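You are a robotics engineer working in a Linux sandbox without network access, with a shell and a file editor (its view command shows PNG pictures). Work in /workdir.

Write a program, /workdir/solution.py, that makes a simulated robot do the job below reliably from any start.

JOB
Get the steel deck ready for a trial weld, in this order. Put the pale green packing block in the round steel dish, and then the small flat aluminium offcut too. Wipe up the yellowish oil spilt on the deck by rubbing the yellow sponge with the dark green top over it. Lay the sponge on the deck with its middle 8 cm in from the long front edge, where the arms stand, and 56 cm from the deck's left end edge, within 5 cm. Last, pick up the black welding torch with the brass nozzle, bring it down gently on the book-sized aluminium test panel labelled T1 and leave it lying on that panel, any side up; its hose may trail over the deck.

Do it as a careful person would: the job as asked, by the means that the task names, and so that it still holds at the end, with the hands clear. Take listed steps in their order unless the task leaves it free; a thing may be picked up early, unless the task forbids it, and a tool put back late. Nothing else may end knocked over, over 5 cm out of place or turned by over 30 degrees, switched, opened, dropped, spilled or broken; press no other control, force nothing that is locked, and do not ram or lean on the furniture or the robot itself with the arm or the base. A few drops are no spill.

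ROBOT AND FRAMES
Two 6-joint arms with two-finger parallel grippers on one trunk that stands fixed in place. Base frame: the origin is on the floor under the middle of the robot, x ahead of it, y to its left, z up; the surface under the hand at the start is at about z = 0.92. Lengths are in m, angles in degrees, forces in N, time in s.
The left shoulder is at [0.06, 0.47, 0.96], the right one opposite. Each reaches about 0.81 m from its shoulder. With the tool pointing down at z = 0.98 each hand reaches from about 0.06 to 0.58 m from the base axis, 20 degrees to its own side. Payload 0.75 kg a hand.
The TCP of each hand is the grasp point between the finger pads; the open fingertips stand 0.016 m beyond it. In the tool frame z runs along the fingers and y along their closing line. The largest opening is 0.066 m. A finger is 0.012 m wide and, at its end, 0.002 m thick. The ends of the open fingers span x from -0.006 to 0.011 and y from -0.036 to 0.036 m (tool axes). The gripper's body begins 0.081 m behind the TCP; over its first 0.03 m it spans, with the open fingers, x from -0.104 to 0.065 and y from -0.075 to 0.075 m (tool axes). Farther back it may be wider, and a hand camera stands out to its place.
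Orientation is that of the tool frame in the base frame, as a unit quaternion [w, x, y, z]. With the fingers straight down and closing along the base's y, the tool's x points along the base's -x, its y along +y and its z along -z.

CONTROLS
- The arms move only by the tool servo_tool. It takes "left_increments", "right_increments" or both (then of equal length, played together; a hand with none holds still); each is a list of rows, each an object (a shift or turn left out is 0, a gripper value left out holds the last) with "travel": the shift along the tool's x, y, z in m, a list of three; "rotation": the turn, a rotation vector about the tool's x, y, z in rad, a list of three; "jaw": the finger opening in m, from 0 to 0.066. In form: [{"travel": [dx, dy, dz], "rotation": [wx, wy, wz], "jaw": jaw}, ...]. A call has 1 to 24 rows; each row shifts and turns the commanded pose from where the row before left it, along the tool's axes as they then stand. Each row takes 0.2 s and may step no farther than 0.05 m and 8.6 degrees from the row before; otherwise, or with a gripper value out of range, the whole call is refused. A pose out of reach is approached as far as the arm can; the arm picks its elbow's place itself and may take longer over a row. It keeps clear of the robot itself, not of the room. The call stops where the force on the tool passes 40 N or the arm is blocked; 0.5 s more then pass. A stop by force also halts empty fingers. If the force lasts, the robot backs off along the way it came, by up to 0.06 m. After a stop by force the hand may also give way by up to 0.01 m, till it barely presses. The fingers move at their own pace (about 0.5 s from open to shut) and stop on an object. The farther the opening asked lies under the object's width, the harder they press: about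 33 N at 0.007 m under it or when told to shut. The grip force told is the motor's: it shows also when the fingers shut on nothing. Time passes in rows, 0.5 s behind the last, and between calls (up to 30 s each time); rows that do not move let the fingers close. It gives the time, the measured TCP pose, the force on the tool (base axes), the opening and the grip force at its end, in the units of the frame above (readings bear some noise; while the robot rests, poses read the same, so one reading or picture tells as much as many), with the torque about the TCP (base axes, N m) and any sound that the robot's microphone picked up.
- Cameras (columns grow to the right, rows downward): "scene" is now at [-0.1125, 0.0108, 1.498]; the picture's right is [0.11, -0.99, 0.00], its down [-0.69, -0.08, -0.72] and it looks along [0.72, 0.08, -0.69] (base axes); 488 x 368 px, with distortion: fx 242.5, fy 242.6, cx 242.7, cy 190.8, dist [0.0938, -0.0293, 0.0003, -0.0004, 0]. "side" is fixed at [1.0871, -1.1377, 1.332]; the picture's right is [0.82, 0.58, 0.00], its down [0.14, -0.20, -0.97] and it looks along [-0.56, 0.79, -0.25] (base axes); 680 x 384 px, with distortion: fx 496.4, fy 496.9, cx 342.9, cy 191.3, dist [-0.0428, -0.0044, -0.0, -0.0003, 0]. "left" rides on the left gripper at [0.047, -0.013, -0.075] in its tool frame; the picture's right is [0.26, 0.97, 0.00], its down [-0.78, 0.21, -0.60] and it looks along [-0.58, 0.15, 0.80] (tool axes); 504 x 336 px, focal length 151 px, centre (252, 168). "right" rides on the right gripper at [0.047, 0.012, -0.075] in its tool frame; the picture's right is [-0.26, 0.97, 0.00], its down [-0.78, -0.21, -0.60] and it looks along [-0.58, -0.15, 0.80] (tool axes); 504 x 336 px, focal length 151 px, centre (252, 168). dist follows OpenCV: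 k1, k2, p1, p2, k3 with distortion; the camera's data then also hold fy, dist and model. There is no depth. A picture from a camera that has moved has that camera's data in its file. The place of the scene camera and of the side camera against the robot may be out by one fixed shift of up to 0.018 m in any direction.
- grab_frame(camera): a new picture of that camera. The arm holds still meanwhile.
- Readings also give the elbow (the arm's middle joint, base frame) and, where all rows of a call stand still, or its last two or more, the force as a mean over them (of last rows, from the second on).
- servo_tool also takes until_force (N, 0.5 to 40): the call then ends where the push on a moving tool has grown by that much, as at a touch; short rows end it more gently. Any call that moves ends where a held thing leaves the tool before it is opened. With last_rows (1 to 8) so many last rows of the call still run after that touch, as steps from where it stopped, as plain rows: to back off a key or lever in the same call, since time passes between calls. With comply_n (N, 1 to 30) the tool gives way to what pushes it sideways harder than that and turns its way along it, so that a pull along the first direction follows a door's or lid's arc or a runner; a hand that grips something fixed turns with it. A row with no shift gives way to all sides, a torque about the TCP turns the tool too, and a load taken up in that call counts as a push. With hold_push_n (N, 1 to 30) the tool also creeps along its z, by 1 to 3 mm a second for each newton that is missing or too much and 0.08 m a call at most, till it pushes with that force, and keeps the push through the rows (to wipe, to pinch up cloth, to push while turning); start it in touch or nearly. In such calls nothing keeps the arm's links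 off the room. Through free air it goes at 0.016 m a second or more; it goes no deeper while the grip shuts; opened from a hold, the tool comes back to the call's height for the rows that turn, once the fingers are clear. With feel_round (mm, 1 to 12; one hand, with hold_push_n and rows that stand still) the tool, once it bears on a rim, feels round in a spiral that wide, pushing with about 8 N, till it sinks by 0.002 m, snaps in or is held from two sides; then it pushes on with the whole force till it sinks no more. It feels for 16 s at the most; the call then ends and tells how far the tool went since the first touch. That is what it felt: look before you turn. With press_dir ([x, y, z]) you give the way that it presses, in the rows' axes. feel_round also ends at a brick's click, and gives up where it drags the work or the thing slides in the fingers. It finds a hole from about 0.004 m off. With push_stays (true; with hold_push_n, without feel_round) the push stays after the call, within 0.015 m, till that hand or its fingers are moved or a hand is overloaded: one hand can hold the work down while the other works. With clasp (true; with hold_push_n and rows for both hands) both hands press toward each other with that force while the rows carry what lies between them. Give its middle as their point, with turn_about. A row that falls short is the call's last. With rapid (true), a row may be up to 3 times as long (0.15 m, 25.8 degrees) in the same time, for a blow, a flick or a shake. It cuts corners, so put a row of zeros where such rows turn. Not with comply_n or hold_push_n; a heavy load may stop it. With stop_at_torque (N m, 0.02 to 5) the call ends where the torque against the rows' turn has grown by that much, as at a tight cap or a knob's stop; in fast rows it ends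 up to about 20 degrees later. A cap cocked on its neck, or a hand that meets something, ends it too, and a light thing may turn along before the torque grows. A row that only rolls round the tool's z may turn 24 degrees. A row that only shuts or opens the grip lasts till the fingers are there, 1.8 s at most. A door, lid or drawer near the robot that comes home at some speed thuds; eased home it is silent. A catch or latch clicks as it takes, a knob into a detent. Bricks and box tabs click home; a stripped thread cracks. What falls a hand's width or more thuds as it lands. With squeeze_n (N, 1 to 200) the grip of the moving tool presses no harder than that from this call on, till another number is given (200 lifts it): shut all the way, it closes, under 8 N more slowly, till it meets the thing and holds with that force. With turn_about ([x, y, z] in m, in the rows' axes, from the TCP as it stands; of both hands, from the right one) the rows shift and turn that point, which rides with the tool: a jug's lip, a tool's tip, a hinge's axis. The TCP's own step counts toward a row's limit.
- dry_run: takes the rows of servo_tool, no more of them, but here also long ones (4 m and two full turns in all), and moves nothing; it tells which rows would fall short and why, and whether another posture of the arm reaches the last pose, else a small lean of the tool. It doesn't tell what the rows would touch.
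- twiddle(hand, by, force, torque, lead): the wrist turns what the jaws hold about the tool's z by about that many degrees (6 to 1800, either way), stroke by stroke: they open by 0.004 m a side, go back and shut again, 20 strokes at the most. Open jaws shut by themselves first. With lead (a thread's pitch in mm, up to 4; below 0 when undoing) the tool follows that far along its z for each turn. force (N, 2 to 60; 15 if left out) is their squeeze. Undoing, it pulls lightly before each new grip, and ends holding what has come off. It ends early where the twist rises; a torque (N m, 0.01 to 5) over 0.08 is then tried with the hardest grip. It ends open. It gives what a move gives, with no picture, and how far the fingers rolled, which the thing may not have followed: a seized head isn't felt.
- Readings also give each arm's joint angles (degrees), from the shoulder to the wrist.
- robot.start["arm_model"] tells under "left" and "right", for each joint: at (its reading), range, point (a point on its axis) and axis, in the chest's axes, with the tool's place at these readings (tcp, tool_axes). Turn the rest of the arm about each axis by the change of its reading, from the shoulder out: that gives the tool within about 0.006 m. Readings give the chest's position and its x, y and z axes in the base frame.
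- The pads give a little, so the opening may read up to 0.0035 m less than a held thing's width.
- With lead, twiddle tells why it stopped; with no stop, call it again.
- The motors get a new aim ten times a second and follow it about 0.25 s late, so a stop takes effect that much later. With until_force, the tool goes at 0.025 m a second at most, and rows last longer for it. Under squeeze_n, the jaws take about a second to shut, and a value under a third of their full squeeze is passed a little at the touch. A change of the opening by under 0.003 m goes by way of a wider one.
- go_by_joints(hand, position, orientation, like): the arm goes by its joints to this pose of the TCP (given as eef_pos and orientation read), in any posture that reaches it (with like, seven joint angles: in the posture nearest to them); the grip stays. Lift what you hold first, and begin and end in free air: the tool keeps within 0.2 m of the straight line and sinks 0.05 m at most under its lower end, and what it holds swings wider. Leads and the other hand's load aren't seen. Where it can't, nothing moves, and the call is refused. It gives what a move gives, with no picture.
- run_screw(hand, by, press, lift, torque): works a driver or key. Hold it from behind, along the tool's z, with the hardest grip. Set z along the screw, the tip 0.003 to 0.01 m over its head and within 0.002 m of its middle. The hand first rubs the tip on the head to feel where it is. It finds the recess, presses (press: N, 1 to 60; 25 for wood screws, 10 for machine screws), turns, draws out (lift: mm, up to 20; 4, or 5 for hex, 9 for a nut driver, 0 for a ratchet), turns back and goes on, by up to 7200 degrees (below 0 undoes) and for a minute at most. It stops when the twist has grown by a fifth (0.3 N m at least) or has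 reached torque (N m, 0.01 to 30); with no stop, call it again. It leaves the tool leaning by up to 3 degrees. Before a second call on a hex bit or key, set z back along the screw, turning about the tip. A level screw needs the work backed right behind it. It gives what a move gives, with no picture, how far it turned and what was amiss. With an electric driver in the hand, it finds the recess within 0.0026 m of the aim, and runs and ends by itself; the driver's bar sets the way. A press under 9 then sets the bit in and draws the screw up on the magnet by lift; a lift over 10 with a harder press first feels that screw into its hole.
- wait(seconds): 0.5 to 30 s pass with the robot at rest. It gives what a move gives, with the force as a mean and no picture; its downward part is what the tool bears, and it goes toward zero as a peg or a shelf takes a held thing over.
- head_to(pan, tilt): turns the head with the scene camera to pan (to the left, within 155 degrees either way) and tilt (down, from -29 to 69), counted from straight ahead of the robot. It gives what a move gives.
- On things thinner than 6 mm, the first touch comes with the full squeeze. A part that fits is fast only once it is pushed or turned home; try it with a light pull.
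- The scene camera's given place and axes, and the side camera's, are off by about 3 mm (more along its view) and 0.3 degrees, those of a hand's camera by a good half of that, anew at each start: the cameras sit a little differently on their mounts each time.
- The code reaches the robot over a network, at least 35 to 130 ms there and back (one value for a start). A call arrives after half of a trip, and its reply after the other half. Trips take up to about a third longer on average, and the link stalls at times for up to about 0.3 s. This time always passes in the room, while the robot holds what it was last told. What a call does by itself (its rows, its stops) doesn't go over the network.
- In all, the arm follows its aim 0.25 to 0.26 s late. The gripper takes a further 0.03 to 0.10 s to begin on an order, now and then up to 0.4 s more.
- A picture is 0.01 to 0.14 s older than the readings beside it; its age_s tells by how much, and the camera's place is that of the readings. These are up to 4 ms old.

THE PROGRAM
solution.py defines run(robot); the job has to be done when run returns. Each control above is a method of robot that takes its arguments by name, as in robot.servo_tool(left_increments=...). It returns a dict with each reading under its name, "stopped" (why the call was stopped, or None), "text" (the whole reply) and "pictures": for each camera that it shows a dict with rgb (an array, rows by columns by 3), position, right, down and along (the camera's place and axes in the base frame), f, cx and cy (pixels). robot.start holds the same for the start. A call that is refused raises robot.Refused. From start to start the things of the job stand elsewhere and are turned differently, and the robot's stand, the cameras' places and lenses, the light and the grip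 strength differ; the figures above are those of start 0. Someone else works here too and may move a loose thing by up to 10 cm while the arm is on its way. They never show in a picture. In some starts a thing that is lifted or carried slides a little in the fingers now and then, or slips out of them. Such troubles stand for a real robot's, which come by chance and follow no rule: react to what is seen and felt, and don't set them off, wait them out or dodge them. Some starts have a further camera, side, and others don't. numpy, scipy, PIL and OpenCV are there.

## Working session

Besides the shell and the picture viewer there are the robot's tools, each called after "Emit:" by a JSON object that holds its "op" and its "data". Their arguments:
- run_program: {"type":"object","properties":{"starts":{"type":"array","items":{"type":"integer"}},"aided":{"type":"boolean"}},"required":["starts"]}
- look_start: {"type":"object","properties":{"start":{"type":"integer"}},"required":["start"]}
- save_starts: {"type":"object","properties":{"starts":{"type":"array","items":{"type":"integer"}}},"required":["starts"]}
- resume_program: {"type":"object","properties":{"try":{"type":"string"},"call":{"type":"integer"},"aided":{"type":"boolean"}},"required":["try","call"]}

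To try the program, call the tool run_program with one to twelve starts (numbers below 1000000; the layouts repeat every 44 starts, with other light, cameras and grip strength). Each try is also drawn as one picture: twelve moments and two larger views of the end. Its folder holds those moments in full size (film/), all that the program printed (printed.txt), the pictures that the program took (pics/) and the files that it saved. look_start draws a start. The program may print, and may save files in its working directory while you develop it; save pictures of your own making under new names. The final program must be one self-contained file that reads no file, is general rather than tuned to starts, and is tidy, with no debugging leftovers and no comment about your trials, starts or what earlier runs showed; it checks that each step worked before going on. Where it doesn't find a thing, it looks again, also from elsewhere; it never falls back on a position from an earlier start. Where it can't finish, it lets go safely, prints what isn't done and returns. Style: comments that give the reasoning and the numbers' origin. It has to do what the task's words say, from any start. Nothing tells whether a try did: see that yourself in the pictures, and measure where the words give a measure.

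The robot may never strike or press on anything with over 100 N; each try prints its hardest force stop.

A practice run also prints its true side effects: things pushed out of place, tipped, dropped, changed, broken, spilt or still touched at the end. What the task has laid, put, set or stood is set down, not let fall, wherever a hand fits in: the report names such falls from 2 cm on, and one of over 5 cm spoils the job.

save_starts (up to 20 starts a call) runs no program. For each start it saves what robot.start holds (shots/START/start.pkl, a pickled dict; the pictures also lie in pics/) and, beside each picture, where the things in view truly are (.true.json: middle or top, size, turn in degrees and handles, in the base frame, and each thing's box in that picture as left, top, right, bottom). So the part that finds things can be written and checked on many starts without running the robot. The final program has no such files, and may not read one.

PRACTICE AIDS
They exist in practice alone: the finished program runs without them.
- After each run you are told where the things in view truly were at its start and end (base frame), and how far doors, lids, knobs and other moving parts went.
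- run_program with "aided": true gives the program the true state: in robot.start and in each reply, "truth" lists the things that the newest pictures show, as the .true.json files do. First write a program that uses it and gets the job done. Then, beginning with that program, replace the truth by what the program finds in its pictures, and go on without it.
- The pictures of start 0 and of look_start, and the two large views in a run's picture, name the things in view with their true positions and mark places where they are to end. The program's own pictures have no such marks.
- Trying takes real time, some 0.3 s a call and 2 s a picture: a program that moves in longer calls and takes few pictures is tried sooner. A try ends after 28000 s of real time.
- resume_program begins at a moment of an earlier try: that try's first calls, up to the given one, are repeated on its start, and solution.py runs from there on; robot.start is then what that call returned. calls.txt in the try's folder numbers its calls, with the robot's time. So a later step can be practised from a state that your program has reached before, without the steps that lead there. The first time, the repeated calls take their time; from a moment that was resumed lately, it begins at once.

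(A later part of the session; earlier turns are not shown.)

```bash
cd /workdir && cat src/p3* src/p4* src/p5*
```

```text
# ---------------------------------------------------------------- bare metal things, by their edges

class Edges:
    """The slopes of a map's brightness. Metal on metal shows little else than its outline."""

    def __init__(self, view, level, faint):
        self.light = level.of(view.light)
        shade = blur(np.log(np.maximum(self.light, 0.05)), 0.7)
        self.slope = [cv2.Sobel(shade, -1, 0, 1) / 8, cv2.Sobel(shade, -1, 1, 0) / 8]     # along x, along y
        self.seen, self.faint = level.seen, faint

    def across(self, yaw):
        """0 to 1: how clearly an edge runs across this direction. One of slope `faint` counts half."""
        cos, sin = np.float32([np.cos(yaw), np.sin(yaw)])
        normal = np.abs(self.slope[0] * cos + self.slope[1] * sin)
        askew = np.abs(self.slope[1] * cos - self.slope[0] * sin)
        return blur(np.where(self.seen, normal / (normal + 2 * askew + self.faint), np.float32(0.15)), 0.8)


class Hairlines:
    """The thin dark lines of a map, and the dark flanks of its steps; soft shadows don't count."""

    def __init__(self, view, level, faint):
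        self.light = level.of(view.light)
        shade = blur(np.log(np.maximum(self.light, 0.05)), 0.9)
        self.bend = [cv2.Sobel(shade, -1, dx, dy) / (4 * faint) for dx, dy in ((0, 2), (1, 1), (2, 0))]
        self.seen = level.seen

    def across(self, yaw):
        """Up to 1 on a line across this direction. Grain gives either sign and cancels along a side."""
        cos, sin = np.float32([np.cos(yaw), np.sin(yaw)])
        bend = self.bend[0] * cos ** 2 + self.bend[1] * 2 * cos * sin + self.bend[2] * sin ** 2
        return np.where(self.seen, np.clip(bend, -1, 1), np.float32(0.1))


def mean_over(image, outline, cell):
    """For each cell of a map, the mean over a line or convex area that is placed about that cell."""
    half = int(np.abs(outline).max() / cell) + 2
    kernel = np.zeros((2 * half + 1, 2 * half + 1), np.float32)
    cv2.fillConvexPoly(kernel, np.rint((outline[:, 1::-1] / cell + half) * 8).astype(np.int32), 1.0, shift=3)
    return cv2.filter2D(image, -1, kernel / kernel.sum(), borderType=cv2.BORDER_REPLICATE)


def search_oblong(level, edges, size, plain):
    """The place and yaw at which all four sides of an oblong lie best on edges: (score, pose).

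    plain is 1 where the map looks like the thing's top, and less where it doesn't.
    """
    best = (0.0, None)
    for yaw in np.radians(np.arange(-90, 90, 3)):
        frame = Pose(np.zeros(3), yaw)
        corners = frame.place(oblong(*size[:2]))
        long_sides, ends = edges.across(yaw + np.pi / 2), edges.across(yaw)
        sides = [mean_over((long_sides, ends)[i % 2], corners[[i, (i + 1) % 4]], level.cell) for i in range(4)]
        # A cell's slack allows for a scale error. By the geometric mean, one
        # strong line can't make up for sides that aren't there.
        sides = [cv2.dilate(side, np.ones((3, 3))) for side in sides]
        score = np.prod(np.maximum(sides, 0.0) + np.float32(0.05), axis=0) ** 0.25
        score *= mean_over(plain, 0.85 * corners, level.cell)
        cell = np.unravel_index(score.argmax(), score.shape)
        if score[cell] > best[0]:
            best = (float(score[cell]), Pose(level.points[cell] - size[2] * UP, yaw, size))
    return best


def find_panel(view):
    level = Map(view, (0.45, -0.15, PANEL_Z), (0.33, 0.6), 0.003)
    edges = Edges(view, level, 0.012)
    bright = np.clip((edges.light - 0.5) / 0.65, 0, 1)      # aluminium is brighter than the steel
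    return search_oblong(level, edges, PANEL_SIZE, np.where(level.seen, bright, np.float32(0.7)))


def find_offcut(view, z, near, reach):
    """Looks from a hand, within reach of a point, for the offcut lying at height z: (score, pose)."""
    level = Map(view, at_height(near, z + OFFCUT_SIZE[2]), (reach + 0.035,) * 2, 0.001)
    lines = Hairlines(view, level, 0.008)
    # The panel's label is of about the same size, but bears dark writing. The block and the oil have colour.
    marked = lines.light < 0.8 * cv2.medianBlur(np.uint8(np.clip(lines.light * 100, 0, 255)), 21) / 100
    tinted = np.maximum(np.abs(level.of(view.green)), level.of(view.yellow)) > 0.09
    plain = np.where(level.seen, np.where(marked | tinted | (lines.light < 0.5), -8.0, 1.0), 0.6)
    return search_oblong(level, lines, OFFCUT_SIZE, plain.astype(np.float32))


def find_dish(view, near, reach):
    """The place where both the rim and the edge of the floor lie best on edges: (score, pose)."""
    cell = 0.003 if view.tcp is None else 0.0015
    yaws = np.arange(20) * np.pi / 20
    score = 1.0
    for radius, z in ((DISH_RIM_RADIUS, DISH_RIM_Z), (DISH_FLOOR_RADIUS, DISH_FLOOR_Z)):
        level = Map(view, at_height(near, z), np.minimum(reach, (0.3, 0.7)) + DISH_RIM_RADIUS, cell)
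        edges = Edges(view, level, 0.02)
        ring = 0.0
        for yaw in yaws:
            found = np.dstack([edges.across(yaw) * level.seen, level.seen]).astype(np.float32)
            for spoke in (radius * heading(yaw), -radius * heading(yaw)):
                ring += cv2.warpAffine(found, np.c_[np.eye(2), -spoke[1::-1] / cell], level.seen.shape[::-1])
        # The fingers and what they hold may hide up to half of the circle at no cost.
        score = score * np.sqrt(ring[..., 0] / np.maximum(ring[..., 1], len(yaws)))
    best = np.unravel_index(score.argmax(), score.shape)
    return float(score[best]), Pose(at_height(level.points[best], DECK_Z))


# ---------------------------------------------------------------- the deck and the oil

def find_corner(view):
    """The deck's front left corner, with the yaw that points from the front edge inward; or None."""
    x, y = np.meshgrid(np.arange(0.1, 0.5, 0.003), np.arange(-0.4, 1.0, 0.003), indexing="ij")
    shade = np.log(np.maximum(view.light, 0.05))
    ahead = np.abs(y[0]) < 0.35                 # the stretch of the front edge between the arms
    best = None
    for yaw in np.radians(np.arange(-10, 10.1, 0.5)):
        points = Pose((0, 0, DECK_Z), yaw).place(np.stack([x, y, 0 * x], -1))
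        pixels, seen = view.look_up(points)
        flat = sample(shade, pixels)
        # Coming from the robot, the plate's dark side gives way to its top, which stays bright.
        rise = np.median((flat[4:] - flat[:-4])[:, ahead], axis=1)
        profile = np.median(flat[:, ahead], axis=1)
        stays_bright = np.array([profile[i + 4:i + 40].min() > -0.5 for i in range(len(rise) - 1)] + [False])
        front = int((rise * stays_bright).argmax())
        if stays_bright[front] and (best is None or rise[front] > best[0]):
            best = (rise[front], front + 2, points, flat, seen, yaw)
    if best is None or best[0] < 0.1:
        return None
    _, front, points, flat, seen, yaw = best

    # The left edge is a line square to the front edge, just where that one ends.
    top = slice(front + 4, front + 70)
    step = np.abs(flat[top, 4:] - flat[top, :-4]) * (seen[top, 4:] & seen[top, :-4])
    line = np.minimum(step, 0.25).mean(0)
    lip = np.clip(flat[front + 2] - flat[front - 2], 0, 0.15)
    ends = np.array([lip[max(i - 25, 0):i + 1].mean() - lip[i + 3:i + 28].mean() for i in range(len(line))])
    score = line * np.maximum(ends, 0) * (y[0, 2:-2] > 0.2)
    return Pose(points[front, score.argmax() + 2], yaw) if score.max() > 0.002 else None


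def oil_spots(view, middle, half, least):
    """The patches, as arrays of points, that are yellower than the deck by at least so much.

    Oil is about 0.15 yellower than the deck and neither greener nor redder. That
    tells it from rust and brass, which are redder, and from the far yellower sponge.
    """
    level = Map(view, at_height(middle, DECK_Z), half, 0.003)
    yellow, green = level.of(view.yellow), level.of(view.green)
    patches = blobs((yellow - np.median(yellow[level.seen]) > least) & level.seen, 6)
    return [level.points[patch] for patch in patches
            if np.percentile(yellow[patch], 90) < 0.28 and np.median(np.abs(green[patch])) < 0.04
            and np.median(level.of(view.value)[patch]) > 0.55]


# ---------------------------------------------------------------- the torch

# The torch's pose is that of its handle, with the yaw toward the hose.
HANDLE_RADIUS = 0.018
HANDLE_RISE = 0.021                 # of its axis over what it lies on
HANDLE_SIZE = (0.137, 2 * HANDLE_RADIUS, HANDLE_RISE + HANDLE_RADIUS)
RINGS_AT = np.array([0.021, 0.0, 0.0])
NOZZLE_AT = np.array([-0.185, -0.034, 0.0])
NOZZLE_ROOT_AT = np.array([-0.165, -0.02, 0.0])
TORCH_MIDDLE_AT = np.array([-0.06, -0.015, 0.0])
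NOZZLE_RADIUS = 0.011
NOZZLE_SIZE = (0.056, 2 * NOZZLE_RADIUS, 2 * NOZZLE_RADIUS)
NOZZLE_SHAPE = np.array([(x, r * np.cos(a), NOZZLE_RADIUS + r * np.sin(a))
                         for x, r in ((-0.028, 0.009), (0.0, NOZZLE_RADIUS), (0.028, 0.009))
                         for a in np.arange(8) * np.pi / 4])


def teal_spots(view, z, near, reach):
    """The middles of the few most teal patches at this height."""
    level = Map(view, at_height(near, z), (min(reach, 0.4), reach), 0.002)
    plausible = (view.yellow < 0.5 * view.green) & (view.light < 0.7)
    teal = blur(level.of(blur(view.green * plausible, 0.8)) * level.seen, 3)      # merges the three rings
    for _ in range(4):
        peak = np.unravel_index(teal.argmax(), teal.shape)
        if teal[peak] < 0.02:
            return
        patch = next(patch for patch in blobs(teal > 0.6 * teal[peak], 1) if patch[peak])
        yield level.points[patch].mean(0)
        teal[grow(patch, 12)] = 0


def find_torch(view, z, near, reach):
    """Teal rings on a thick dark bar that has a red trigger ahead of them: (score, pose)."""
    dark = np.clip((0.65 - view.light) / 0.25, 0, 1) * (view.green > -0.1)
    red = np.clip((-view.green - 0.05) / 0.1, 0, 1) * (view.yellow < 0.08)
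    bar = np.arange(-0.075, 0.036, 0.01)
    # Each cue: a picture, where on the torch it should be high, and what counts where that is hidden.
    cues = ((dark, lattice(bar, (-0.014, -0.007, 0, 0.007, 0.014)), 0.7),                     # handle
            (1 - dark, lattice(bar, (-0.032, -0.024, 0.024, 0.032)), 0.5),                    # deck beside it
            (0.5 + dark / 2, lattice(np.arange(-0.15, -0.09, 0.01), (-0.004, 0, 0.004)), 0.9),    # neck
            (0.4 + 6 * red, lattice((-0.055, -0.045, -0.035), np.arange(-0.035, 0.036, 0.007)), 0.4))    # trigger
    best = (0.0, None)
    # What shows of the rings is their upper side. That places them along the handle,
    # while the ray through their middle goes on to meet the handle's axis.
    for upper in teal_spots(view, z + HANDLE_RISE + 0.75 * HANDLE_RADIUS, near, reach):
        spot = view.on_level(view.project(upper), z + HANDLE_RISE)
        for yaw in np.radians(np.arange(0, 360, 3)):
            spots = spot + np.arange(-0.012, 0.0121, 0.0015)[:, None] * heading(yaw + np.pi / 2)
            score = 1.0
            for image, local, unknown in cues:
                pixels, seen = view.look_up(spots[:, None] + local @ turn(yaw * UP).T)
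                score = score * np.minimum(np.where(seen, sample(image, pixels), unknown).mean(1), 1.0)
            if score.max() > best[0]:
                axis = Pose(at_height(spots[score.argmax()], z), yaw)
                best = (float(score.max()), Pose(axis.place(axis.local(upper) * (1, 0, 0) - RINGS_AT), yaw, HANDLE_SIZE))
    return best


def brass_patches(view):
    """(mask, middle pixel) pairs of the patches that are both redder and yellower than the deck."""
    brass = (view.green < -0.04) & (view.yellow > 0.05) & ~view.hidden
    reach = 1 if view.tcp is None else 4        # closes the highlight that runs along the nozzle
    return [(patch, np.argwhere(patch).mean(0)[::-1])
            for patch in blobs(~grow(~grow(brass, reach), reach), 12 if view.tcp is None else 150)]


def find_nozzle(view, torch, z):
    """The brass piece about 0.19 m ahead of the handle's middle, with its yaw toward the handle; or None."""
    for patch, middle in brass_patches(view):
        along, across, _ = torch.local(view.on_level(middle, z + NOZZLE_RADIUS))
        if abs(along - NOZZLE_AT[0]) < 0.05 and abs(across) < 0.08:
            score, pose, _ = fit_shape(view, [(patch, NOZZLE_SHAPE)], NOZZLE_SIZE, z)
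            if score > 0.35:
                return Pose(pose.point, torch.yaw + wrap(pose.yaw - torch.yaw, np.pi), NOZZLE_SIZE)
    return None


def find_droop(view, held):
    """The angle by which a torch that is held by its rings at this pose hangs nozzle down; or None.

    It can only turn about the closing line, so the nozzle shows somewhere on one arc.
    """
    droops = np.radians(np.arange(-20, 51))
    arc = view.project(held.place([turn([0, -droop, 0]) @ (NOZZLE_AT - RINGS_AT) for droop in droops]))
    misses = [np.linalg.norm(arc - middle, axis=1) for _, middle in brass_patches(view)]
    miss = min(misses, key=np.min, default=np.array([np.inf]))
    return float(droops[miss.argmin()]) if miss.min() < 10 else None     # 10 pixels are some 35 mm
```

```bash
cd /workdir && cat src/p6* src/p7*
```

```text
# ---------------------------------------------------------------- the arms

def tool_axes(yaw, pitch=0.0, roll=0.0):
    """Fingers down and closing across yaw, then leant forward (pitch) and to the left (roll)."""
    return turn(yaw * UP) @ turn([roll, 0, 0]) @ turn([0, -pitch, 0]) @ np.diag([-1.0, 1.0, -1.0])


def nearer_side(point):
    return min(SIDES, key=lambda side: gap(point, SHOULDER[side]))


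def stretch(side, points, axes):
    """Distance from the shoulder to the wrist with the TCP at these points."""
    return np.linalg.norm(points - WRIST_TO_TCP * axes[:, 2] - SHOULDER[side], axis=-1)


def drawn_in(side, point, axes, most=TRAVEL_STRETCH):
    """The point, moved level toward the shoulder until the stretch is no more than this."""
    wrist = point - WRIST_TO_TCP * axes[:, 2] - SHOULDER[side]
    excess = np.hypot(wrist[0], wrist[1]) - np.sqrt(most ** 2 - wrist[2] ** 2)
    return point - max(excess, 0.0) * heading(bearing(wrist))


class Arm:
    """One arm. Poses are where the hand truly is, as far as its error has been seen."""

    def __init__(self, robot, side):
        self.robot, self.side = robot, side
        self.reading = robot.start
        self.aim, self.aim_axes = self.read_pose()      # what the servo was last told
        self.error = np.zeros(3)                        # lean about x and y, and rise
        self.camera_offsets = []                        # seen along the closing line
        self.load = None                                # corners of what it holds, in tool axes
        self.held_width = 0.0
        self.parked = False

    def read_pose(self):
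        w, x, y, z = self.reading[self.side + "_orientation"]
        return np.array(self.reading[self.side + "_eef_pos"]), Rotation.from_quat([x, y, z, w]).as_matrix()

    @property
    def lean(self):
        return turn([self.error[0], self.error[1], 0.0])

    @property
    def point(self):
        return self.read_pose()[0] + self.error[2] * UP

    @property
    def axes(self):
        return self.lean @ self.read_pose()[1]

    @property
    def jaw(self):
        return self.reading[self.side + "_gripper_width"]

    @property
    def grip_force(self):
        return self.reading[self.side + "_grasp_force"]

    def rows(self, aim, aim_axes, stride, jaw=None):
        """Rows for a straight way from the present aim to a new one, which is noted as told."""
        spin = Rotation.from_matrix(self.aim_axes.T @ aim_axes).as_rotvec()
        shift = aim - self.aim
        count = int(max(1, np.ceil(np.linalg.norm(shift) / stride), np.ceil(np.linalg.norm(spin) / 0.14)))
        rows = [{"travel": (shift / count @ self.aim_axes @ turn(spin * i / count)).tolist(),
                 "rotation": (spin / count).tolist()} for i in range(count)]
        if jaw is not None:
            rows[0]["jaw"] = float(np.clip(jaw, 0.0, JAW_OPEN))
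        self.aim, self.aim_axes = np.array(aim, float), aim_axes
        return rows

    def play(self, rows, **options):
        """Sends the rows; returns why they were stopped, if they were."""
        self.parked = False
        for first in range(0, len(rows), 24):
            self.reading = self.robot.servo_tool(**{self.side + "_increments": rows[first:first + 24]}, **options)
            if self.reading["stopped"] or "hold_push_n" in options:
                self.aim, self.aim_axes = self.read_pose()      # these leave the servo aiming where the tool is
            self.check_hold()
            if self.reading["stopped"]:
                return self.reading["stopped"]
        return None

    def drive(self, aim, aim_axes, stride, jaw=None, **options):
        """Takes the aim straight to a new one; returns why the arm was stopped, if it was."""
        for _ in range(5):
            stopped = self.play(self.rows(aim, aim_axes, stride, jaw), **options)
            # Soft foam that only shifts in the fingers is also reported as gone. The grip says that it isn't.
            if "left the tool" not in (stopped or ""):
                return stopped
        return None

    def move(self, point, axes=None, jaw=None, stride=0.04, **options):
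        axes = self.aim_axes if axes is None else self.lean.T @ axes
        return self.drive(np.asarray(point) - self.error[2] * UP, axes, stride, jaw, **options)

    def shift(self, by, stride=0.04):
        return self.drive(self.aim + by, self.aim_axes, stride)

    def set_jaw(self, jaw, **options):
        return self.drive(self.aim, self.aim_axes, 1.0, jaw, **options)

    def settle(self, point, within=0.002, tries=3, slack=0.0):
        """Friction and sag leave the tool up to 20 mm off its aim; this moves the aim to make up.

        Up to slack, an error in height is left as it is.
        """
        for _ in range(tries):
            off = point - self.point
            off[2] -= np.clip(off[2], -slack, slack)
            if np.linalg.norm(off) < within or self.shift(0.85 * off * min(1.0, 0.02 / np.linalg.norm(off))):
                return

    def go(self, point, axes=None, jaw=None, stride=0.04):
        """A move through free air. Friction alone may stop one, so it gets a second, slower try."""
        axes = self.lean @ self.aim_axes if axes is None else axes
        if self.move(point, axes, jaw, stride) and self.move(point, axes, jaw, stride / 2):
            raise Setback(f"the {self.side} arm was stopped on its way")

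    def rise(self, z, stride=0.02):
        """Up to this height by the readings: on its way up the tool trails its aim, the more so with a load."""
        most = max(stretch(self.side, self.point, self.axes) - 0.003, TRAVEL_STRETCH)      # as near plumb as it can
        for _ in range(5):
            if self.point[2] > z - 0.004:
                return
            self.shift(drawn_in(self.side, at_height(self.point, z + 0.004), self.axes, most) - self.point, stride)

    def travel(self, point, axes, jaw):
        """Takes the empty hand up, across above everything, and down to this pose."""
        self.rise(TRAVEL_Z - 0.02)
        if gap(point, self.point) > 0.03 or np.trace(axes.T @ self.axes) < 2.9:
            self.go(drawn_in(self.side, at_height(point, max(point[2], TRAVEL_Z)), axes), axes, jaw)
        self.go(point, axes, jaw, 0.02)

    def park(self):
        """Out of the head camera's way and the other arm's."""
        if self.parked:
            return
        self.rise(TRAVEL_Z - 0.02)
        self.error = np.zeros(3)                # it goes with the posture
        point, axes = SHOULDER[self.side] + (0.21, 0.0, 0.19), tool_axes(0.0)
        self.go(point, axes, JAW_OPEN)
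        # After a stop, the aim is known only to a degree or so. A move by joints sets it exactly.
        x, y, z, w = Rotation.from_matrix(axes).as_quat()
        self.reading = self.robot.go_by_joints(hand=self.side, position=point.tolist(), orientation=[w, x, y, z],
                                               like=self.reading[self.side + "_joint angles"])
        self.parked = True

    def lower(self, z, touch=4.5):
        """Comes straight down, in short steps, on what should stop the TCP at about height z.

        On the way down, friction alone reads as 5 to 9 N upward. A touch is so many
        newtons beyond what the last free steps read; a 4 mm step adds up to 9 more.
        """
        free = 11.0
        while self.point[2] > z - 0.02:
            before = self.point[2]
            step = np.clip(before - (z + 0.01), 0.004, 0.012)
            stopped = self.shift(-step * UP)
            push = self.reading[self.side + "_contact_force"][2]
            if stopped or push > free + touch:
                self.shift(0.004 * UP)          # friction keeps it there, but now barely pressing
                return
            if before - self.point[2] > 0.75 * step:
                free = np.clip(push, 6.0, free)

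    def shut(self, jaw, squeeze, thing):
        """Closes on a thing, and from now on watches that it stays."""
        self.set_jaw(jaw, squeeze_n=squeeze)
        self.set_jaw(jaw)                       # lets a soft grip finish closing
        self.load = (thing.place(box(thing.size)) - self.point) @ self.axes
        self.held_width = self.jaw
        self.check_hold()

    def check_hold(self):
        if self.load is None:
            return
        # Fingers that were told to stop at a width show a loss by their force alone.
        if self.jaw < 0.5 * self.held_width or self.grip_force < 1.5:
            self.load = None
            raise Setback(f"the {self.side} hand lost its grip")

    def open_to(self, jaw):
        for _ in range(3):
            self.set_jaw(jaw, squeeze_n=200)
            if self.jaw > jaw - 0.001:
                return
            # The tips are dragging. A change of under 3 mm would not be made, hence the step back.
            self.drive(self.aim + 0.003 * UP, self.aim_axes, 1.0, min(self.jaw, jaw - 0.005))

    def release(self, jaw=JAW_OPEN):
        """Opens to this width, rises clear of what it held, and draws back along the fingers."""
        self.load, z = None, self.point[2]
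        if jaw < JAW_OPEN:
            self.set_jaw(jaw - 0.005, squeeze_n=200)        # a first little way lets a hard thing settle
        for _ in range(5):
            self.open_to(jaw)
            self.rise(z + 0.04, 0.01)
            if jaw < JAW_OPEN:
                break
            # The sponge is light and as wide as the opening, so it may cling. A pinch tells, and squares it up.
            self.set_jaw(0.04)
            if self.grip_force < 2.5:
                break
            # Opened 10 mm above the deck, it isn't wedged askew between the deck and the pads.
            while self.point[2] > z + 0.012 and not self.shift(-0.006 * UP):
                pass
        self.drive(self.aim - 0.03 * self.axes[:, 2], self.aim_axes, 0.015, jaw)

    def hide_in(self, view):
        """Marks where this arm may stand in the head camera's picture."""
        cube = lattice((-1, 1), (-1, 1), (-1, 1))
        joints = (SHOULDER[self.side], np.array(self.reading[self.side + "_elbow"]),
                  self.point - WRIST_TO_TCP * self.axes[:, 2])
        for near, far in zip(joints, joints[1:]):
            view.hide(np.vstack([near + 0.035 * cube, far + 0.035 * cube]), 1)
        hand = np.vstack([cube * (0.075, 0.08, 0.06) - (0.02, 0, 0.14), cube * (0.01, 0.04, 0) + (0, 0, 0.016)])
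        for bulk in [hand] + ([] if self.load is None else [self.load]):
            view.hide(bulk @ self.axes.T + self.point, 3)

    def check_camera(self, view):
        """The camera sits a little off on its mount; the open fingers' inner edges show how far."""
        point, axes = self.read_pose()
        x, y = np.meshgrid(np.linspace(-0.002, 0.004, 7), np.arange(0.028, 0.041, 0.0001))
        edges = []
        for sign in (1, -1):
            across = np.stack([x, sign * y, np.full_like(x, TIP_BEYOND_TCP)], -1) @ axes.T + point
            light = sample(view.rgb.mean(2), view.project(across)).mean(1) + 1
            fall = np.log(light[:-12] / light[12:])
            if fall.max() < 0.5:
                return                  # something dark lies behind the fingertip
            edges.append(sign * np.average(y[6:-6, 0], weights=np.maximum(fall - fall.max() / 2, 0)))
        if abs(edges[0] - edges[1] - JAW_OPEN) < 0.005:
            self.camera_offsets.append(np.mean(edges))

    def look(self):
        view = View(self.robot.grab_frame(camera=self.side)["pictures"][self.side])
        if self.jaw > JAW_OPEN - 0.0005:
            self.check_camera(view)
        view.tcp, axes = self.read_pose()
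        view.eye -= axes[:, 1] * np.median(self.camera_offsets or [0.0])
        view.eye, view.axes = view.nudged(self.error)
        view.tcp = self.point
        for bulk in finger_bulks(self.jaw) + ([] if self.load is None else [self.load]):
            view.hide(bulk @ self.axes.T + self.point, 4)
        view.hidden[300:] = True        # the gripper's own body may show along the lower border
        return view.balance()


# ---------------------------------------------------------------- choosing grips and places

# How a thing is taken: the opening beforehand, the share of its width that the
# fingers are told to close to, their force, how far their tips stay above the
# ground, the range of pitch and the most roll in degrees, and the places along it.
Hold = namedtuple("Hold", "jaw shut_to squeeze tip_rise pitches roll offsets")
HOLDS = {
    # Only at their very foot do the block's sloping sides give a hold, and a hard squeeze shoots it out.
    "block": Hold(JAW_OPEN, 0.0, 8, 0.0, (0, 45), 0, (0.0,)),
    # A rolled hand would pass over the 6 mm offcut with one fingertip.
    "offcut": Hold(0.056, 0.0, 200, 0.0, (0, 45), 5, (0.0,)),
    # Squashed to 0.58 the foam pushes back with 7 N. The tips must not scrape when wiping.
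    # It is as wide as the opening: well pitched fingers slide on, while steep or rolled ones tip it over.
    "sponge": Hold(JAW_OPEN, 0.58, 200, 0.011, (35, 55), 5, (0.0, -0.01, -0.02, -0.028)),
    "nozzle": Hold(0.05, 0.0, 200, 0.0, (0, 45), 15, (0.012,)),
    # The trigger ends 30 mm ahead of the rings; a finger pitched further would press it.
    "torch": Hold(JAW_OPEN, 0.0, 200, 0.0, (0, 15), 20, (RINGS_AT[0],)),
}

# The gripper's body in tool axes, from the robot's description with 5 mm to spare.
BODY = np.vstack([lattice(np.linspace(-0.109, 0.07, 8), np.linspace(-0.08, 0.08, 7), (-0.076,)),
                  lattice((0.07,), np.linspace(-0.08, 0.08, 7), (-0.105, -0.135))])
# A finger is a wedge: points on its back, with y counted from its pad.
FINGER_BACK = np.array([(x, y, z) for y, z in ((0.002, 0.016), (0.012, 0.0), (0.025, -0.024), (0.04, -0.055))
                        for x in (-0.007, 0.009)])


def heights(things, points):
    """The height of what stands under each point. The one thing without a size is the round dish."""
    top = np.full(np.shape(points)[:-1], DECK_Z)
    for thing in things:
        if thing.size is None:
            radius = np.linalg.norm((points - thing.point)[..., :2], axis=-1)
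            z = np.interp(radius, (DISH_FLOOR_RADIUS, DISH_RIM_RADIUS, DISH_RIM_RADIUS + 0.006),
                          (DISH_FLOOR_Z, DISH_RIM_Z, DISH_RIM_Z), right=DECK_Z)
        else:
            z = np.where(thing.inside(points) > -0.003, thing.point[2] + thing.size[2], DECK_Z)
        top = np.maximum(top, z)
    return top


def footprint(size, margin=0.0):
    return lattice(np.linspace(-1, 1, 7) * (size[0] / 2 + margin), np.linspace(-1, 1, 5) * (size[1] / 2 + margin))


def facing(side, pose):
    """The pose of a thing whose ends are alike, with the yaw that points away from this shoulder."""
    outward = bearing(pose.point - SHOULDER[side])
    return Pose(pose.point, outward + wrap(pose.yaw - outward, np.pi), pose.size)


class Grip:
    """How a hand stands to a thing. Kept from pick to place, it sets the thing down level."""

    def __init__(self, name, side, pitch, roll=0.0, offset=0.0):
        self.name, self.side, self.hold = name, side, HOLDS[name]
        self.pitch, self.roll, self.offset = pitch, roll, offset

    def fingers(self, jaw):
        return np.vstack([(FINGER_BACK + (0, jaw / 2, 0)) * (1, sign, 1) for sign in (1, -1)])

    def axes(self, yaw):
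        return tool_axes(yaw, self.pitch, self.roll)

    def point(self, pose, jaw):
        """The TCP that puts the fingertips at their height over the thing's foot, and neither below it."""
        axes = self.axes(0.0)
        lower_tip = -(self.fingers(jaw) @ axes[2]).min()
        return pose.place((self.offset, 0.0, max(lower_tip, TIP_BEYOND_TCP + self.hold.tip_rise)))

    def squared(self):
        """The grip once the thing is lifted: flat sides turn square to the pads."""
        return Grip(self.name, self.side, self.pitch, 0.0, self.offset)

    def strain(self, spots, yaw, things, size=None):
        """How awkward it is to take a thing at these spots, or to put one of this size there.

        About 1 is easy; infinite is out of reach or would run into something.
        """
        jaw = self.hold.jaw if size is None else min(size[1] + 0.008, JAW_OPEN)
        axes, frame = self.axes(yaw), Pose(np.zeros(3), yaw)
        tcp = self.point(frame, jaw)
        bulk = np.vstack([BODY, self.fingers(jaw)]) @ axes.T + tcp
        if size is not None:
            bulk = np.vstack([bulk, frame.place(footprint(size))])
        spots = np.atleast_2d(spots)
        span = stretch(self.side, spots + tcp, axes)
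        clash = (heights(things, spots[:, None] + bulk) - spots[:, None, 2] - bulk[:, 2]).max(1)
        outward = spots - SHOULDER[self.side]
        twist = np.abs(wrap(yaw - np.arctan2(outward[:, 1], outward[:, 0])))
        cost = ((self.pitch / 0.45) ** 2 + 2 * abs(self.roll) / np.radians(max(self.hold.roll, 5)) + 60 * max(-self.offset, 0)
                + (np.maximum(span - EASY_STRETCH, 0) / 0.03) ** 2 + 0.2 * twist ** 2 + np.maximum(clash, 0) / 0.005)
        return np.where((span < FULL_STRETCH) & (clash < 0.01) & (twist < 2.6), cost, np.inf)


def grips_for(name, pose, things):
    """Ways to take a thing, easiest first: (strain, grip, the pose with the hand's yaw).

    Of each hand and pitch, only the plain grip and the easiest rolled or shifted one are kept.
    """
    hold, ways = HOLDS[name], {}
    for side in SIDES:
        if gap(pose.point, SHOULDER[side]) > FULL_STRETCH + WRIST_TO_TCP + 0.03:
            continue
        faced = pose if name in ("torch", "nozzle") else facing(side, pose)
        for pitch, roll, offset in lattice(np.arange(hold.pitches[0], hold.pitches[1] + 1, 5),
                                           np.arange(-hold.roll, hold.roll + 1, 5), hold.offsets):
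            grip = Grip(name, side, np.radians(pitch), np.radians(roll), offset)
            strain, kind = float(grip.strain(faced.point, faced.yaw, things)[0]), (side, pitch, roll != 0 or offset < 0)
            if strain < ways.get(kind, [np.inf])[0]:
                ways[kind] = (strain, grip, faced)
    return sorted(ways.values(), key=lambda way: way[0])


def easiest(grip, places, things):
    """Of some (pose, drawback) places, the one where the held thing is put most easily: (cost, pose)."""
    return min(((drawback + float(grip.strain(pose.point, pose.yaw, things, pose.size)[0]), pose)
                for pose, drawback in places), key=lambda way: way[0])


def wipe_path(grip, size, oil, things):
    """Poses of the sponge that take it over all of the oil: (cost, poses)."""
    middle = (oil.min(0) + oil.max(0)) / 2
    best = (np.inf, None)
    for yaw in bearing(middle - SHOULDER[grip.side]) + np.radians(np.arange(-90, 91, 15)):
        frame = Pose(middle, yaw)
        # The sponge's ends go 18 mm past the oil, for what the cameras and the
        # arm are off. The strokes go sideways till its middle is at the oil's edge.
        half = np.abs(frame.local(oil)).max(0)
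        along, across = max(half[0] + 0.018 - size[0] / 2, 0.008), max(half[1], 0.025)
        turns = [(0, 0), (0, 1), (0, -1), (1, -1), (1, 1), (-1, 1), (-1, -1), (1, -1), (1, 1), (0, 1), (0, -1),
                 (-1, -1), (-1, 1), (0, 0)]
        shares = np.linspace(1, 0, 6)
        cost, poses = 0.0, []
        for u, v in turns:
            # A stroke is cut short where it would leave the reach or meet something.
            spots = frame.place(shares[:, None] * (u * along, v * across, 0.0))
            strain = grip.strain(spots, yaw, things, size) + 10 * (1 - shares)
            cost += strain.min() / len(turns)
            poses.append(Pose(spots[strain.argmin()], yaw, size))
        if cost < best[0]:
            best = (cost, poses)
    return best
```

```bash
cd /workdir && cat src/p8*
```

```text
# ---------------------------------------------------------------- knowing where things are, and moving them

HEAD_POSES = ((0, 48), (25, 45), (-25, 45), (0, 60), (0, 33))       # pan and tilt; the first shows the whole deck
# The least score that counts as a find, midway between those of true and of chance matches.
ENOUGH = {"panel": 0.38, "dish": 0.42, "block": 0.55, "offcut": 0.72, "sponge": 0.72, "torch": 0.28}


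class Cell:
    """The robot and what it knows of the deck."""

    def __init__(self, robot):
        self.robot = robot
        self.arms = {side: Arm(robot, side) for side in SIDES}
        self.known = {}             # name: pose
        self.corner = None
        self.oil = None             # points of the spill, where the head camera saw them
        self.finished = set()       # the things that were last set down at their goal, and the oil once gone
        self.held_size = None       # of the thing last grasped, as it lay
        self.overview = None        # the head camera's last picture with the arms parked
        self.by_head = {}           # where that camera, uncorrected, saw things that haven't been handled since
        self.head_errors = []       # from there to where a hand saw them

    def things(self, *without):
        return [pose for name, pose in self.known.items() if name not in without]

    def level_at(self, point):
        """The height of what a thing at this point lies on."""
        if "dish" in self.known and gap(point, self.known["dish"].point) < DISH_RIM_RADIUS:
            return DISH_FLOOR_Z
        return PANEL_Z if "panel" in self.known and self.known["panel"].inside(point) > 0 else DECK_Z

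    def find(self, view, name, near=(0.5, 0.0), reach=0.75):
        """A thing's pose in a view, or None; and what the view tells of the hand's error."""
        if name == "nozzle":
            torch = self.known["torch"]
            return find_nozzle(view, torch, self.level_at(torch.place(NOZZLE_AT))), None
        if name in ("panel", "dish"):
            score, pose = find_panel(view) if name == "panel" else find_dish(view, near, reach)
            return (pose if score > ENOUGH[name] else None), None
        finder = {"block": find_block, "offcut": find_offcut, "sponge": find_sponge, "torch": find_torch}[name]
        best = (ENOUGH[name], None, None)
        by_dish = "dish" in self.known and gap(near, self.known["dish"].point) < reach + DISH_FLOOR_RADIUS
        for z in (DECK_Z, PANEL_Z) + ((DISH_FLOOR_Z,) if by_dish and name in ("block", "offcut") else ()):
            score, pose, *error = finder(view, z, near, reach)
            if pose is not None and (z == DISH_FLOOR_Z) == (self.level_at(pose.point) == DISH_FLOOR_Z):
                score -= 0.15 * (z != self.level_at(pose.point))
                if score > best[0]:
                    best = (score, pose, error[0] if error else None)
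        return best[1:]

    def head_view(self):
        view = View(self.robot.grab_frame(camera="scene")["pictures"]["scene"])
        view.eye += self.head_error
        for arm in self.arms.values():
            arm.hide_in(view)
        return view.balance()

    @property
    def head_error(self):
        return np.median(self.head_errors or [np.zeros(3)], axis=0)

    def survey(self, *needed):
        """Parks the arms and looks over the deck, from other head poses too while something needed is missing."""
        for arm in self.arms.values():
            arm.park()
        self.by_head = {}
        for pan, tilt in HEAD_POSES:
            self.robot.head_to(pan=pan, tilt=tilt)
            view = self.head_view()
            if (pan, tilt) == HEAD_POSES[0]:
                self.overview = view
            for name in ("panel", "dish", "block", "sponge", "torch", "nozzle"):
                if name not in self.by_head and (name != "nozzle" or "torch" in self.by_head):
                    pose, _ = self.find(view, name)
                    if pose is not None:
                        self.known[name], self.by_head[name] = pose, pose.point - self.head_error
            corner = None if "corner" in self.by_head else find_corner(view)
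            if corner is not None:
                self.corner, self.by_head["corner"] = corner, corner.point - self.head_error
            if self.oil is None and self.corner is not None:
                # A spill is some 45 cm2; small patches of its colour are the fringes of other things.
                spills = [spots for spots in oil_spots(view, (0.5, 0.0), (0.25, 0.6), 0.06) if len(spots) > 100]
                self.oil = spills[0] - self.head_error if spills else None
            if self.oil is not None:
                self.by_head["oil"] = self.oil
            missing = [name for name in needed if name not in self.by_head]
            if not missing:
                if (pan, tilt) != HEAD_POSES[0]:
                    self.robot.head_to(pan=HEAD_POSES[0][0], tilt=HEAD_POSES[0][1])
                return
        raise Setback("can't see the " + " or the ".join(missing))

    def glance(self, name):
        """Looks for a thing with the head, past the arms as they stand; returns its pose, or None."""
        pose, _ = self.find(self.head_view(), name)
        if pose is not None:
            self.known[name] = pose
        return pose

    def sight(self, arm, name, near=None, view=None, reach=0.13):
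        """Looks from the hand for a thing that may have been moved by 0.1 m; returns its pose, or None."""
        near = self.known[name].point if near is None else near
        pose, error = self.find(view or arm.look(), name, near, reach)
        if pose is None:
            return None
        self.known[name] = pose
        if name == "sponge":                    # its outline is large and crisp enough to tell the lean
            arm.error += error
        # The head camera is off by up to 18 mm and the hand by 10; more means that the thing was moved.
        seen = self.by_head.pop(name, None)
        if seen is not None and gap(seen, pose.point) < 0.035:
            self.head_errors.append(at_height(pose.point - seen, 0.0))
        return pose

    def sight_again(self, arm, name):
        # Seen end on, the offcut may vanish in the glare. The last look then stands, and the grip tells the rest.
        if self.sight(arm, name) is None and name != "offcut":
            raise Setback(f"the {name} isn't where it was")
        return self.known[name]

    def use(self, side):
        self.arms[SIDES[side == SIDES[0]]].park()
        return self.arms[side]

    def take(self, name, onward):
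        """Grasps a thing and returns the grip. onward(grip) tells what the next move would then cost."""
        for _ in range(4):
            ways = grips_for(name, self.known[name], self.things(name))
            if not ways:
                raise Setback(f"the {name} is out of reach")
            _, grip, planned = min(ways, key=lambda way: way[0] + onward(way[1]))
            arm, axes = self.use(grip.side), grip.axes(planned.yaw)
            arm.travel(grip.point(planned, grip.hold.jaw) - 0.075 * axes[:, 2], axes, JAW_OPEN)
            pose = self.sight_again(arm, name)
            if gap(pose.point, planned.point) < 0.03 and abs(wrap(pose.yaw - planned.yaw, np.pi)) < 0.2:
                self.close_in(arm, grip, planned.yaw)
                return grip
        raise Setback(f"the {name} doesn't stay in one place")

    def close_in(self, arm, grip, yaw):
        """Comes down on a thing that the hand has in sight, aiming anew on the way, and shuts on it."""
        name, hold = grip.name, grip.hold

        def aim():
            seen = self.known[name]
            pose = Pose(seen.point, yaw + wrap(seen.yaw - yaw, np.pi), seen.size)
            return pose, grip.point(pose, hold.jaw), grip.axes(pose.yaw)

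        # The sponge leaves the open fingers 3 mm a side, so it needs more looks, and closer ones.
        for back in (0.055, 0.035, 0.026) if name == "sponge" else (0.05,):
            before, point, axes = aim()
            arm.go(point - back * axes[:, 2], axes, stride=0.015)
            arm.settle(point - back * axes[:, 2], 0.0015, slack=0.0 if name == "sponge" else 0.01)
            if gap(self.sight_again(arm, name).point, before.point) > 0.02:
                raise Setback(f"the {name} has moved")
        pose, point, axes = aim()
        if name == "sponge":
            for back in (0.024, 0.017, 0.009, 0.0):
                arm.settle(point - back * axes[:, 2], 0.0015, 3)
                # Open fingers read 0.2 N at most, unless one has caught an edge and the sponge is rolling between them.
                if arm.grip_force > 0.45 and back:
                    raise Setback("a finger has caught the sponge's edge")
        else:
            above = point + (0.012 + min(pose.size[2], 0.016)) * UP
            arm.go(above, axes, hold.jaw, 0.01)
            arm.settle(above, slack=0.005)
            arm.lower(point[2], 7.0)
        if arm.point[2] > point[2] + 0.011:
            raise Setback(f"the fingers didn't get down round the {name}")
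        arm.shut(hold.shut_to * pose.size[1], hold.squeeze, pose)
        self.held_size = self.known.pop(name).size
        self.by_head.pop(name, None)
        # The pads give, so the opening may read 3.5 mm under the width.
        if not hold.shut_to and not -0.005 < arm.jaw - pose.size[1] < 0.003:
            raise Setback(f"the fingers have a poor hold of the {name}")

    def ceiling(self, start, end):
        """The height of the tallest thing that a load would pass over on this straight way."""
        return heights(self.things(), np.linspace(start, end, 30)[:, None] + footprint((0.12, 0.12))).max()

    def carry(self, grip, pose, clearance=0.025):
        """Takes the held thing to above a pose. It goes low and gently, in case it slips."""
        arm = self.arms[grip.side]
        point, axes = grip.point(pose, arm.jaw), grip.axes(pose.yaw)
        z = max(self.ceiling(arm.point, point), pose.point[2]) + point[2] - pose.point[2] + clearance
        arm.rise(z, 0.01)
        arm.go(drawn_in(arm.side, at_height(point, z + 0.012), axes), axes, stride=0.015)      # 12 mm for the sag
        arm.rise(z - 0.008, 0.01)

    def set_down(self, grip, pose):
        """Lowers the held thing from above a pose till it touches, and lets go."""
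        arm = self.arms[grip.side]
        point, axes = grip.point(pose, arm.jaw), grip.axes(pose.yaw)
        ground = heights(self.things(), pose.place(footprint(pose.size, 0.02))).max()
        above = at_height(point, max(ground, pose.point[2]) + point[2] - pose.point[2] + 0.018)
        arm.go(above, axes, stride=0.01)
        arm.settle(above, 0.003, slack=0.008)
        arm.lower(point[2])
        if arm.point[2] > point[2] + 0.018:
            raise Setback(f"the {grip.name} met something on its way down")
        self.known[grip.name] = Pose(pose.point + at_height(arm.point - point, 0.0), pose.yaw, pose.size)
        arm.release(min(pose.size[1] + 0.008, JAW_OPEN))

    def stage(self, grip, size, onward, drawback=None):
        """Sets the held thing down on bare deck, where a hand can take it easily for what is next.

        onward(grip) is what that would cost, and drawback(spots) counts against some places.
        """
        things, view = self.things(), self.overview
        options = [Grip(grip.name, side, np.radians(pitch))
                   for side in SIDES for pitch in np.arange(grip.hold.pitches[0], grip.hold.pitches[1] + 1, 10)]
        costs = np.minimum([onward(option) for option in options], 100.0)
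        options = [(cost, option) for cost, option in zip(costs, options) if cost < costs.min() + 6]
        cluttered = ((np.abs(view.green) > 0.06) | (view.light < 0.5)).astype(np.float32)      # tools and hose
        oil = np.zeros((0, 3)) if self.oil is None or "oil" in self.finished else self.oil[::5] + self.head_error
        best = (np.inf, None)
        for yaw in np.radians(np.arange(0, 360, 15)):
            spots = lattice(np.arange(0.24, 0.56, 0.015), np.arange(-0.5, 0.4, 0.015), (DECK_Z,))
            frame = Pose(np.zeros(3), yaw, size)
            area = spots[:, None] + frame.place(footprint(size, 0.015))
            # The next hand's fingers open to 20 mm beside it, and both hands may be 10 mm off.
            room = heights(things, spots[:, None] + frame.place(footprint(size, 0.033))).max(1) == DECK_Z
            spots = spots[room & (sample(cluttered, view.project(area)).max(1) < 0.5)
                          & (self.corner.local(area)[..., 0].min(1) > 0.01)]
            cost = grip.strain(spots, yaw, things, size) + (drawback(spots) if drawback else 0.0)
            spots, cost = spots[cost < np.inf], cost[cost < np.inf]
            if len(spots) == 0:
                continue
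            cost += 3 * np.linalg.norm(spots - self.arms[grip.side].point, axis=1)
            cost += 4 * (frame.inside(oil - spots[:, None]) > -0.012).any(1)
            outward = {side: np.arctan2(*(spots - SHOULDER[side])[:, 1::-1].T) for side in SIDES}
            cost += np.min([np.where(np.abs(wrap(yaw + flip - outward[option.side])) < 1.45,
                                     next_cost + option.strain(spots, yaw + flip, things), np.inf)
                            for next_cost, option in options for flip in (0.0, np.pi)], axis=0)
            if cost.min() < best[0]:
                best = (cost.min(), Pose(spots[cost.argmin()], yaw, size))
        if best[1] is None:
            raise Setback(f"no free place to set the {grip.name} down")
        self.carry(grip, best[1])
        self.set_down(grip, best[1])

    def let_go(self):
        """Whatever a hand still holds is brought down till it rests; then the hands open and rise."""
        for arm in self.arms.values():
            if arm.load is not None:
                arm.load = None
                arm.lower(self.level_at(arm.point) + TIP_BEYOND_TCP + 0.01)
            if not arm.parked:
                arm.release()
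```

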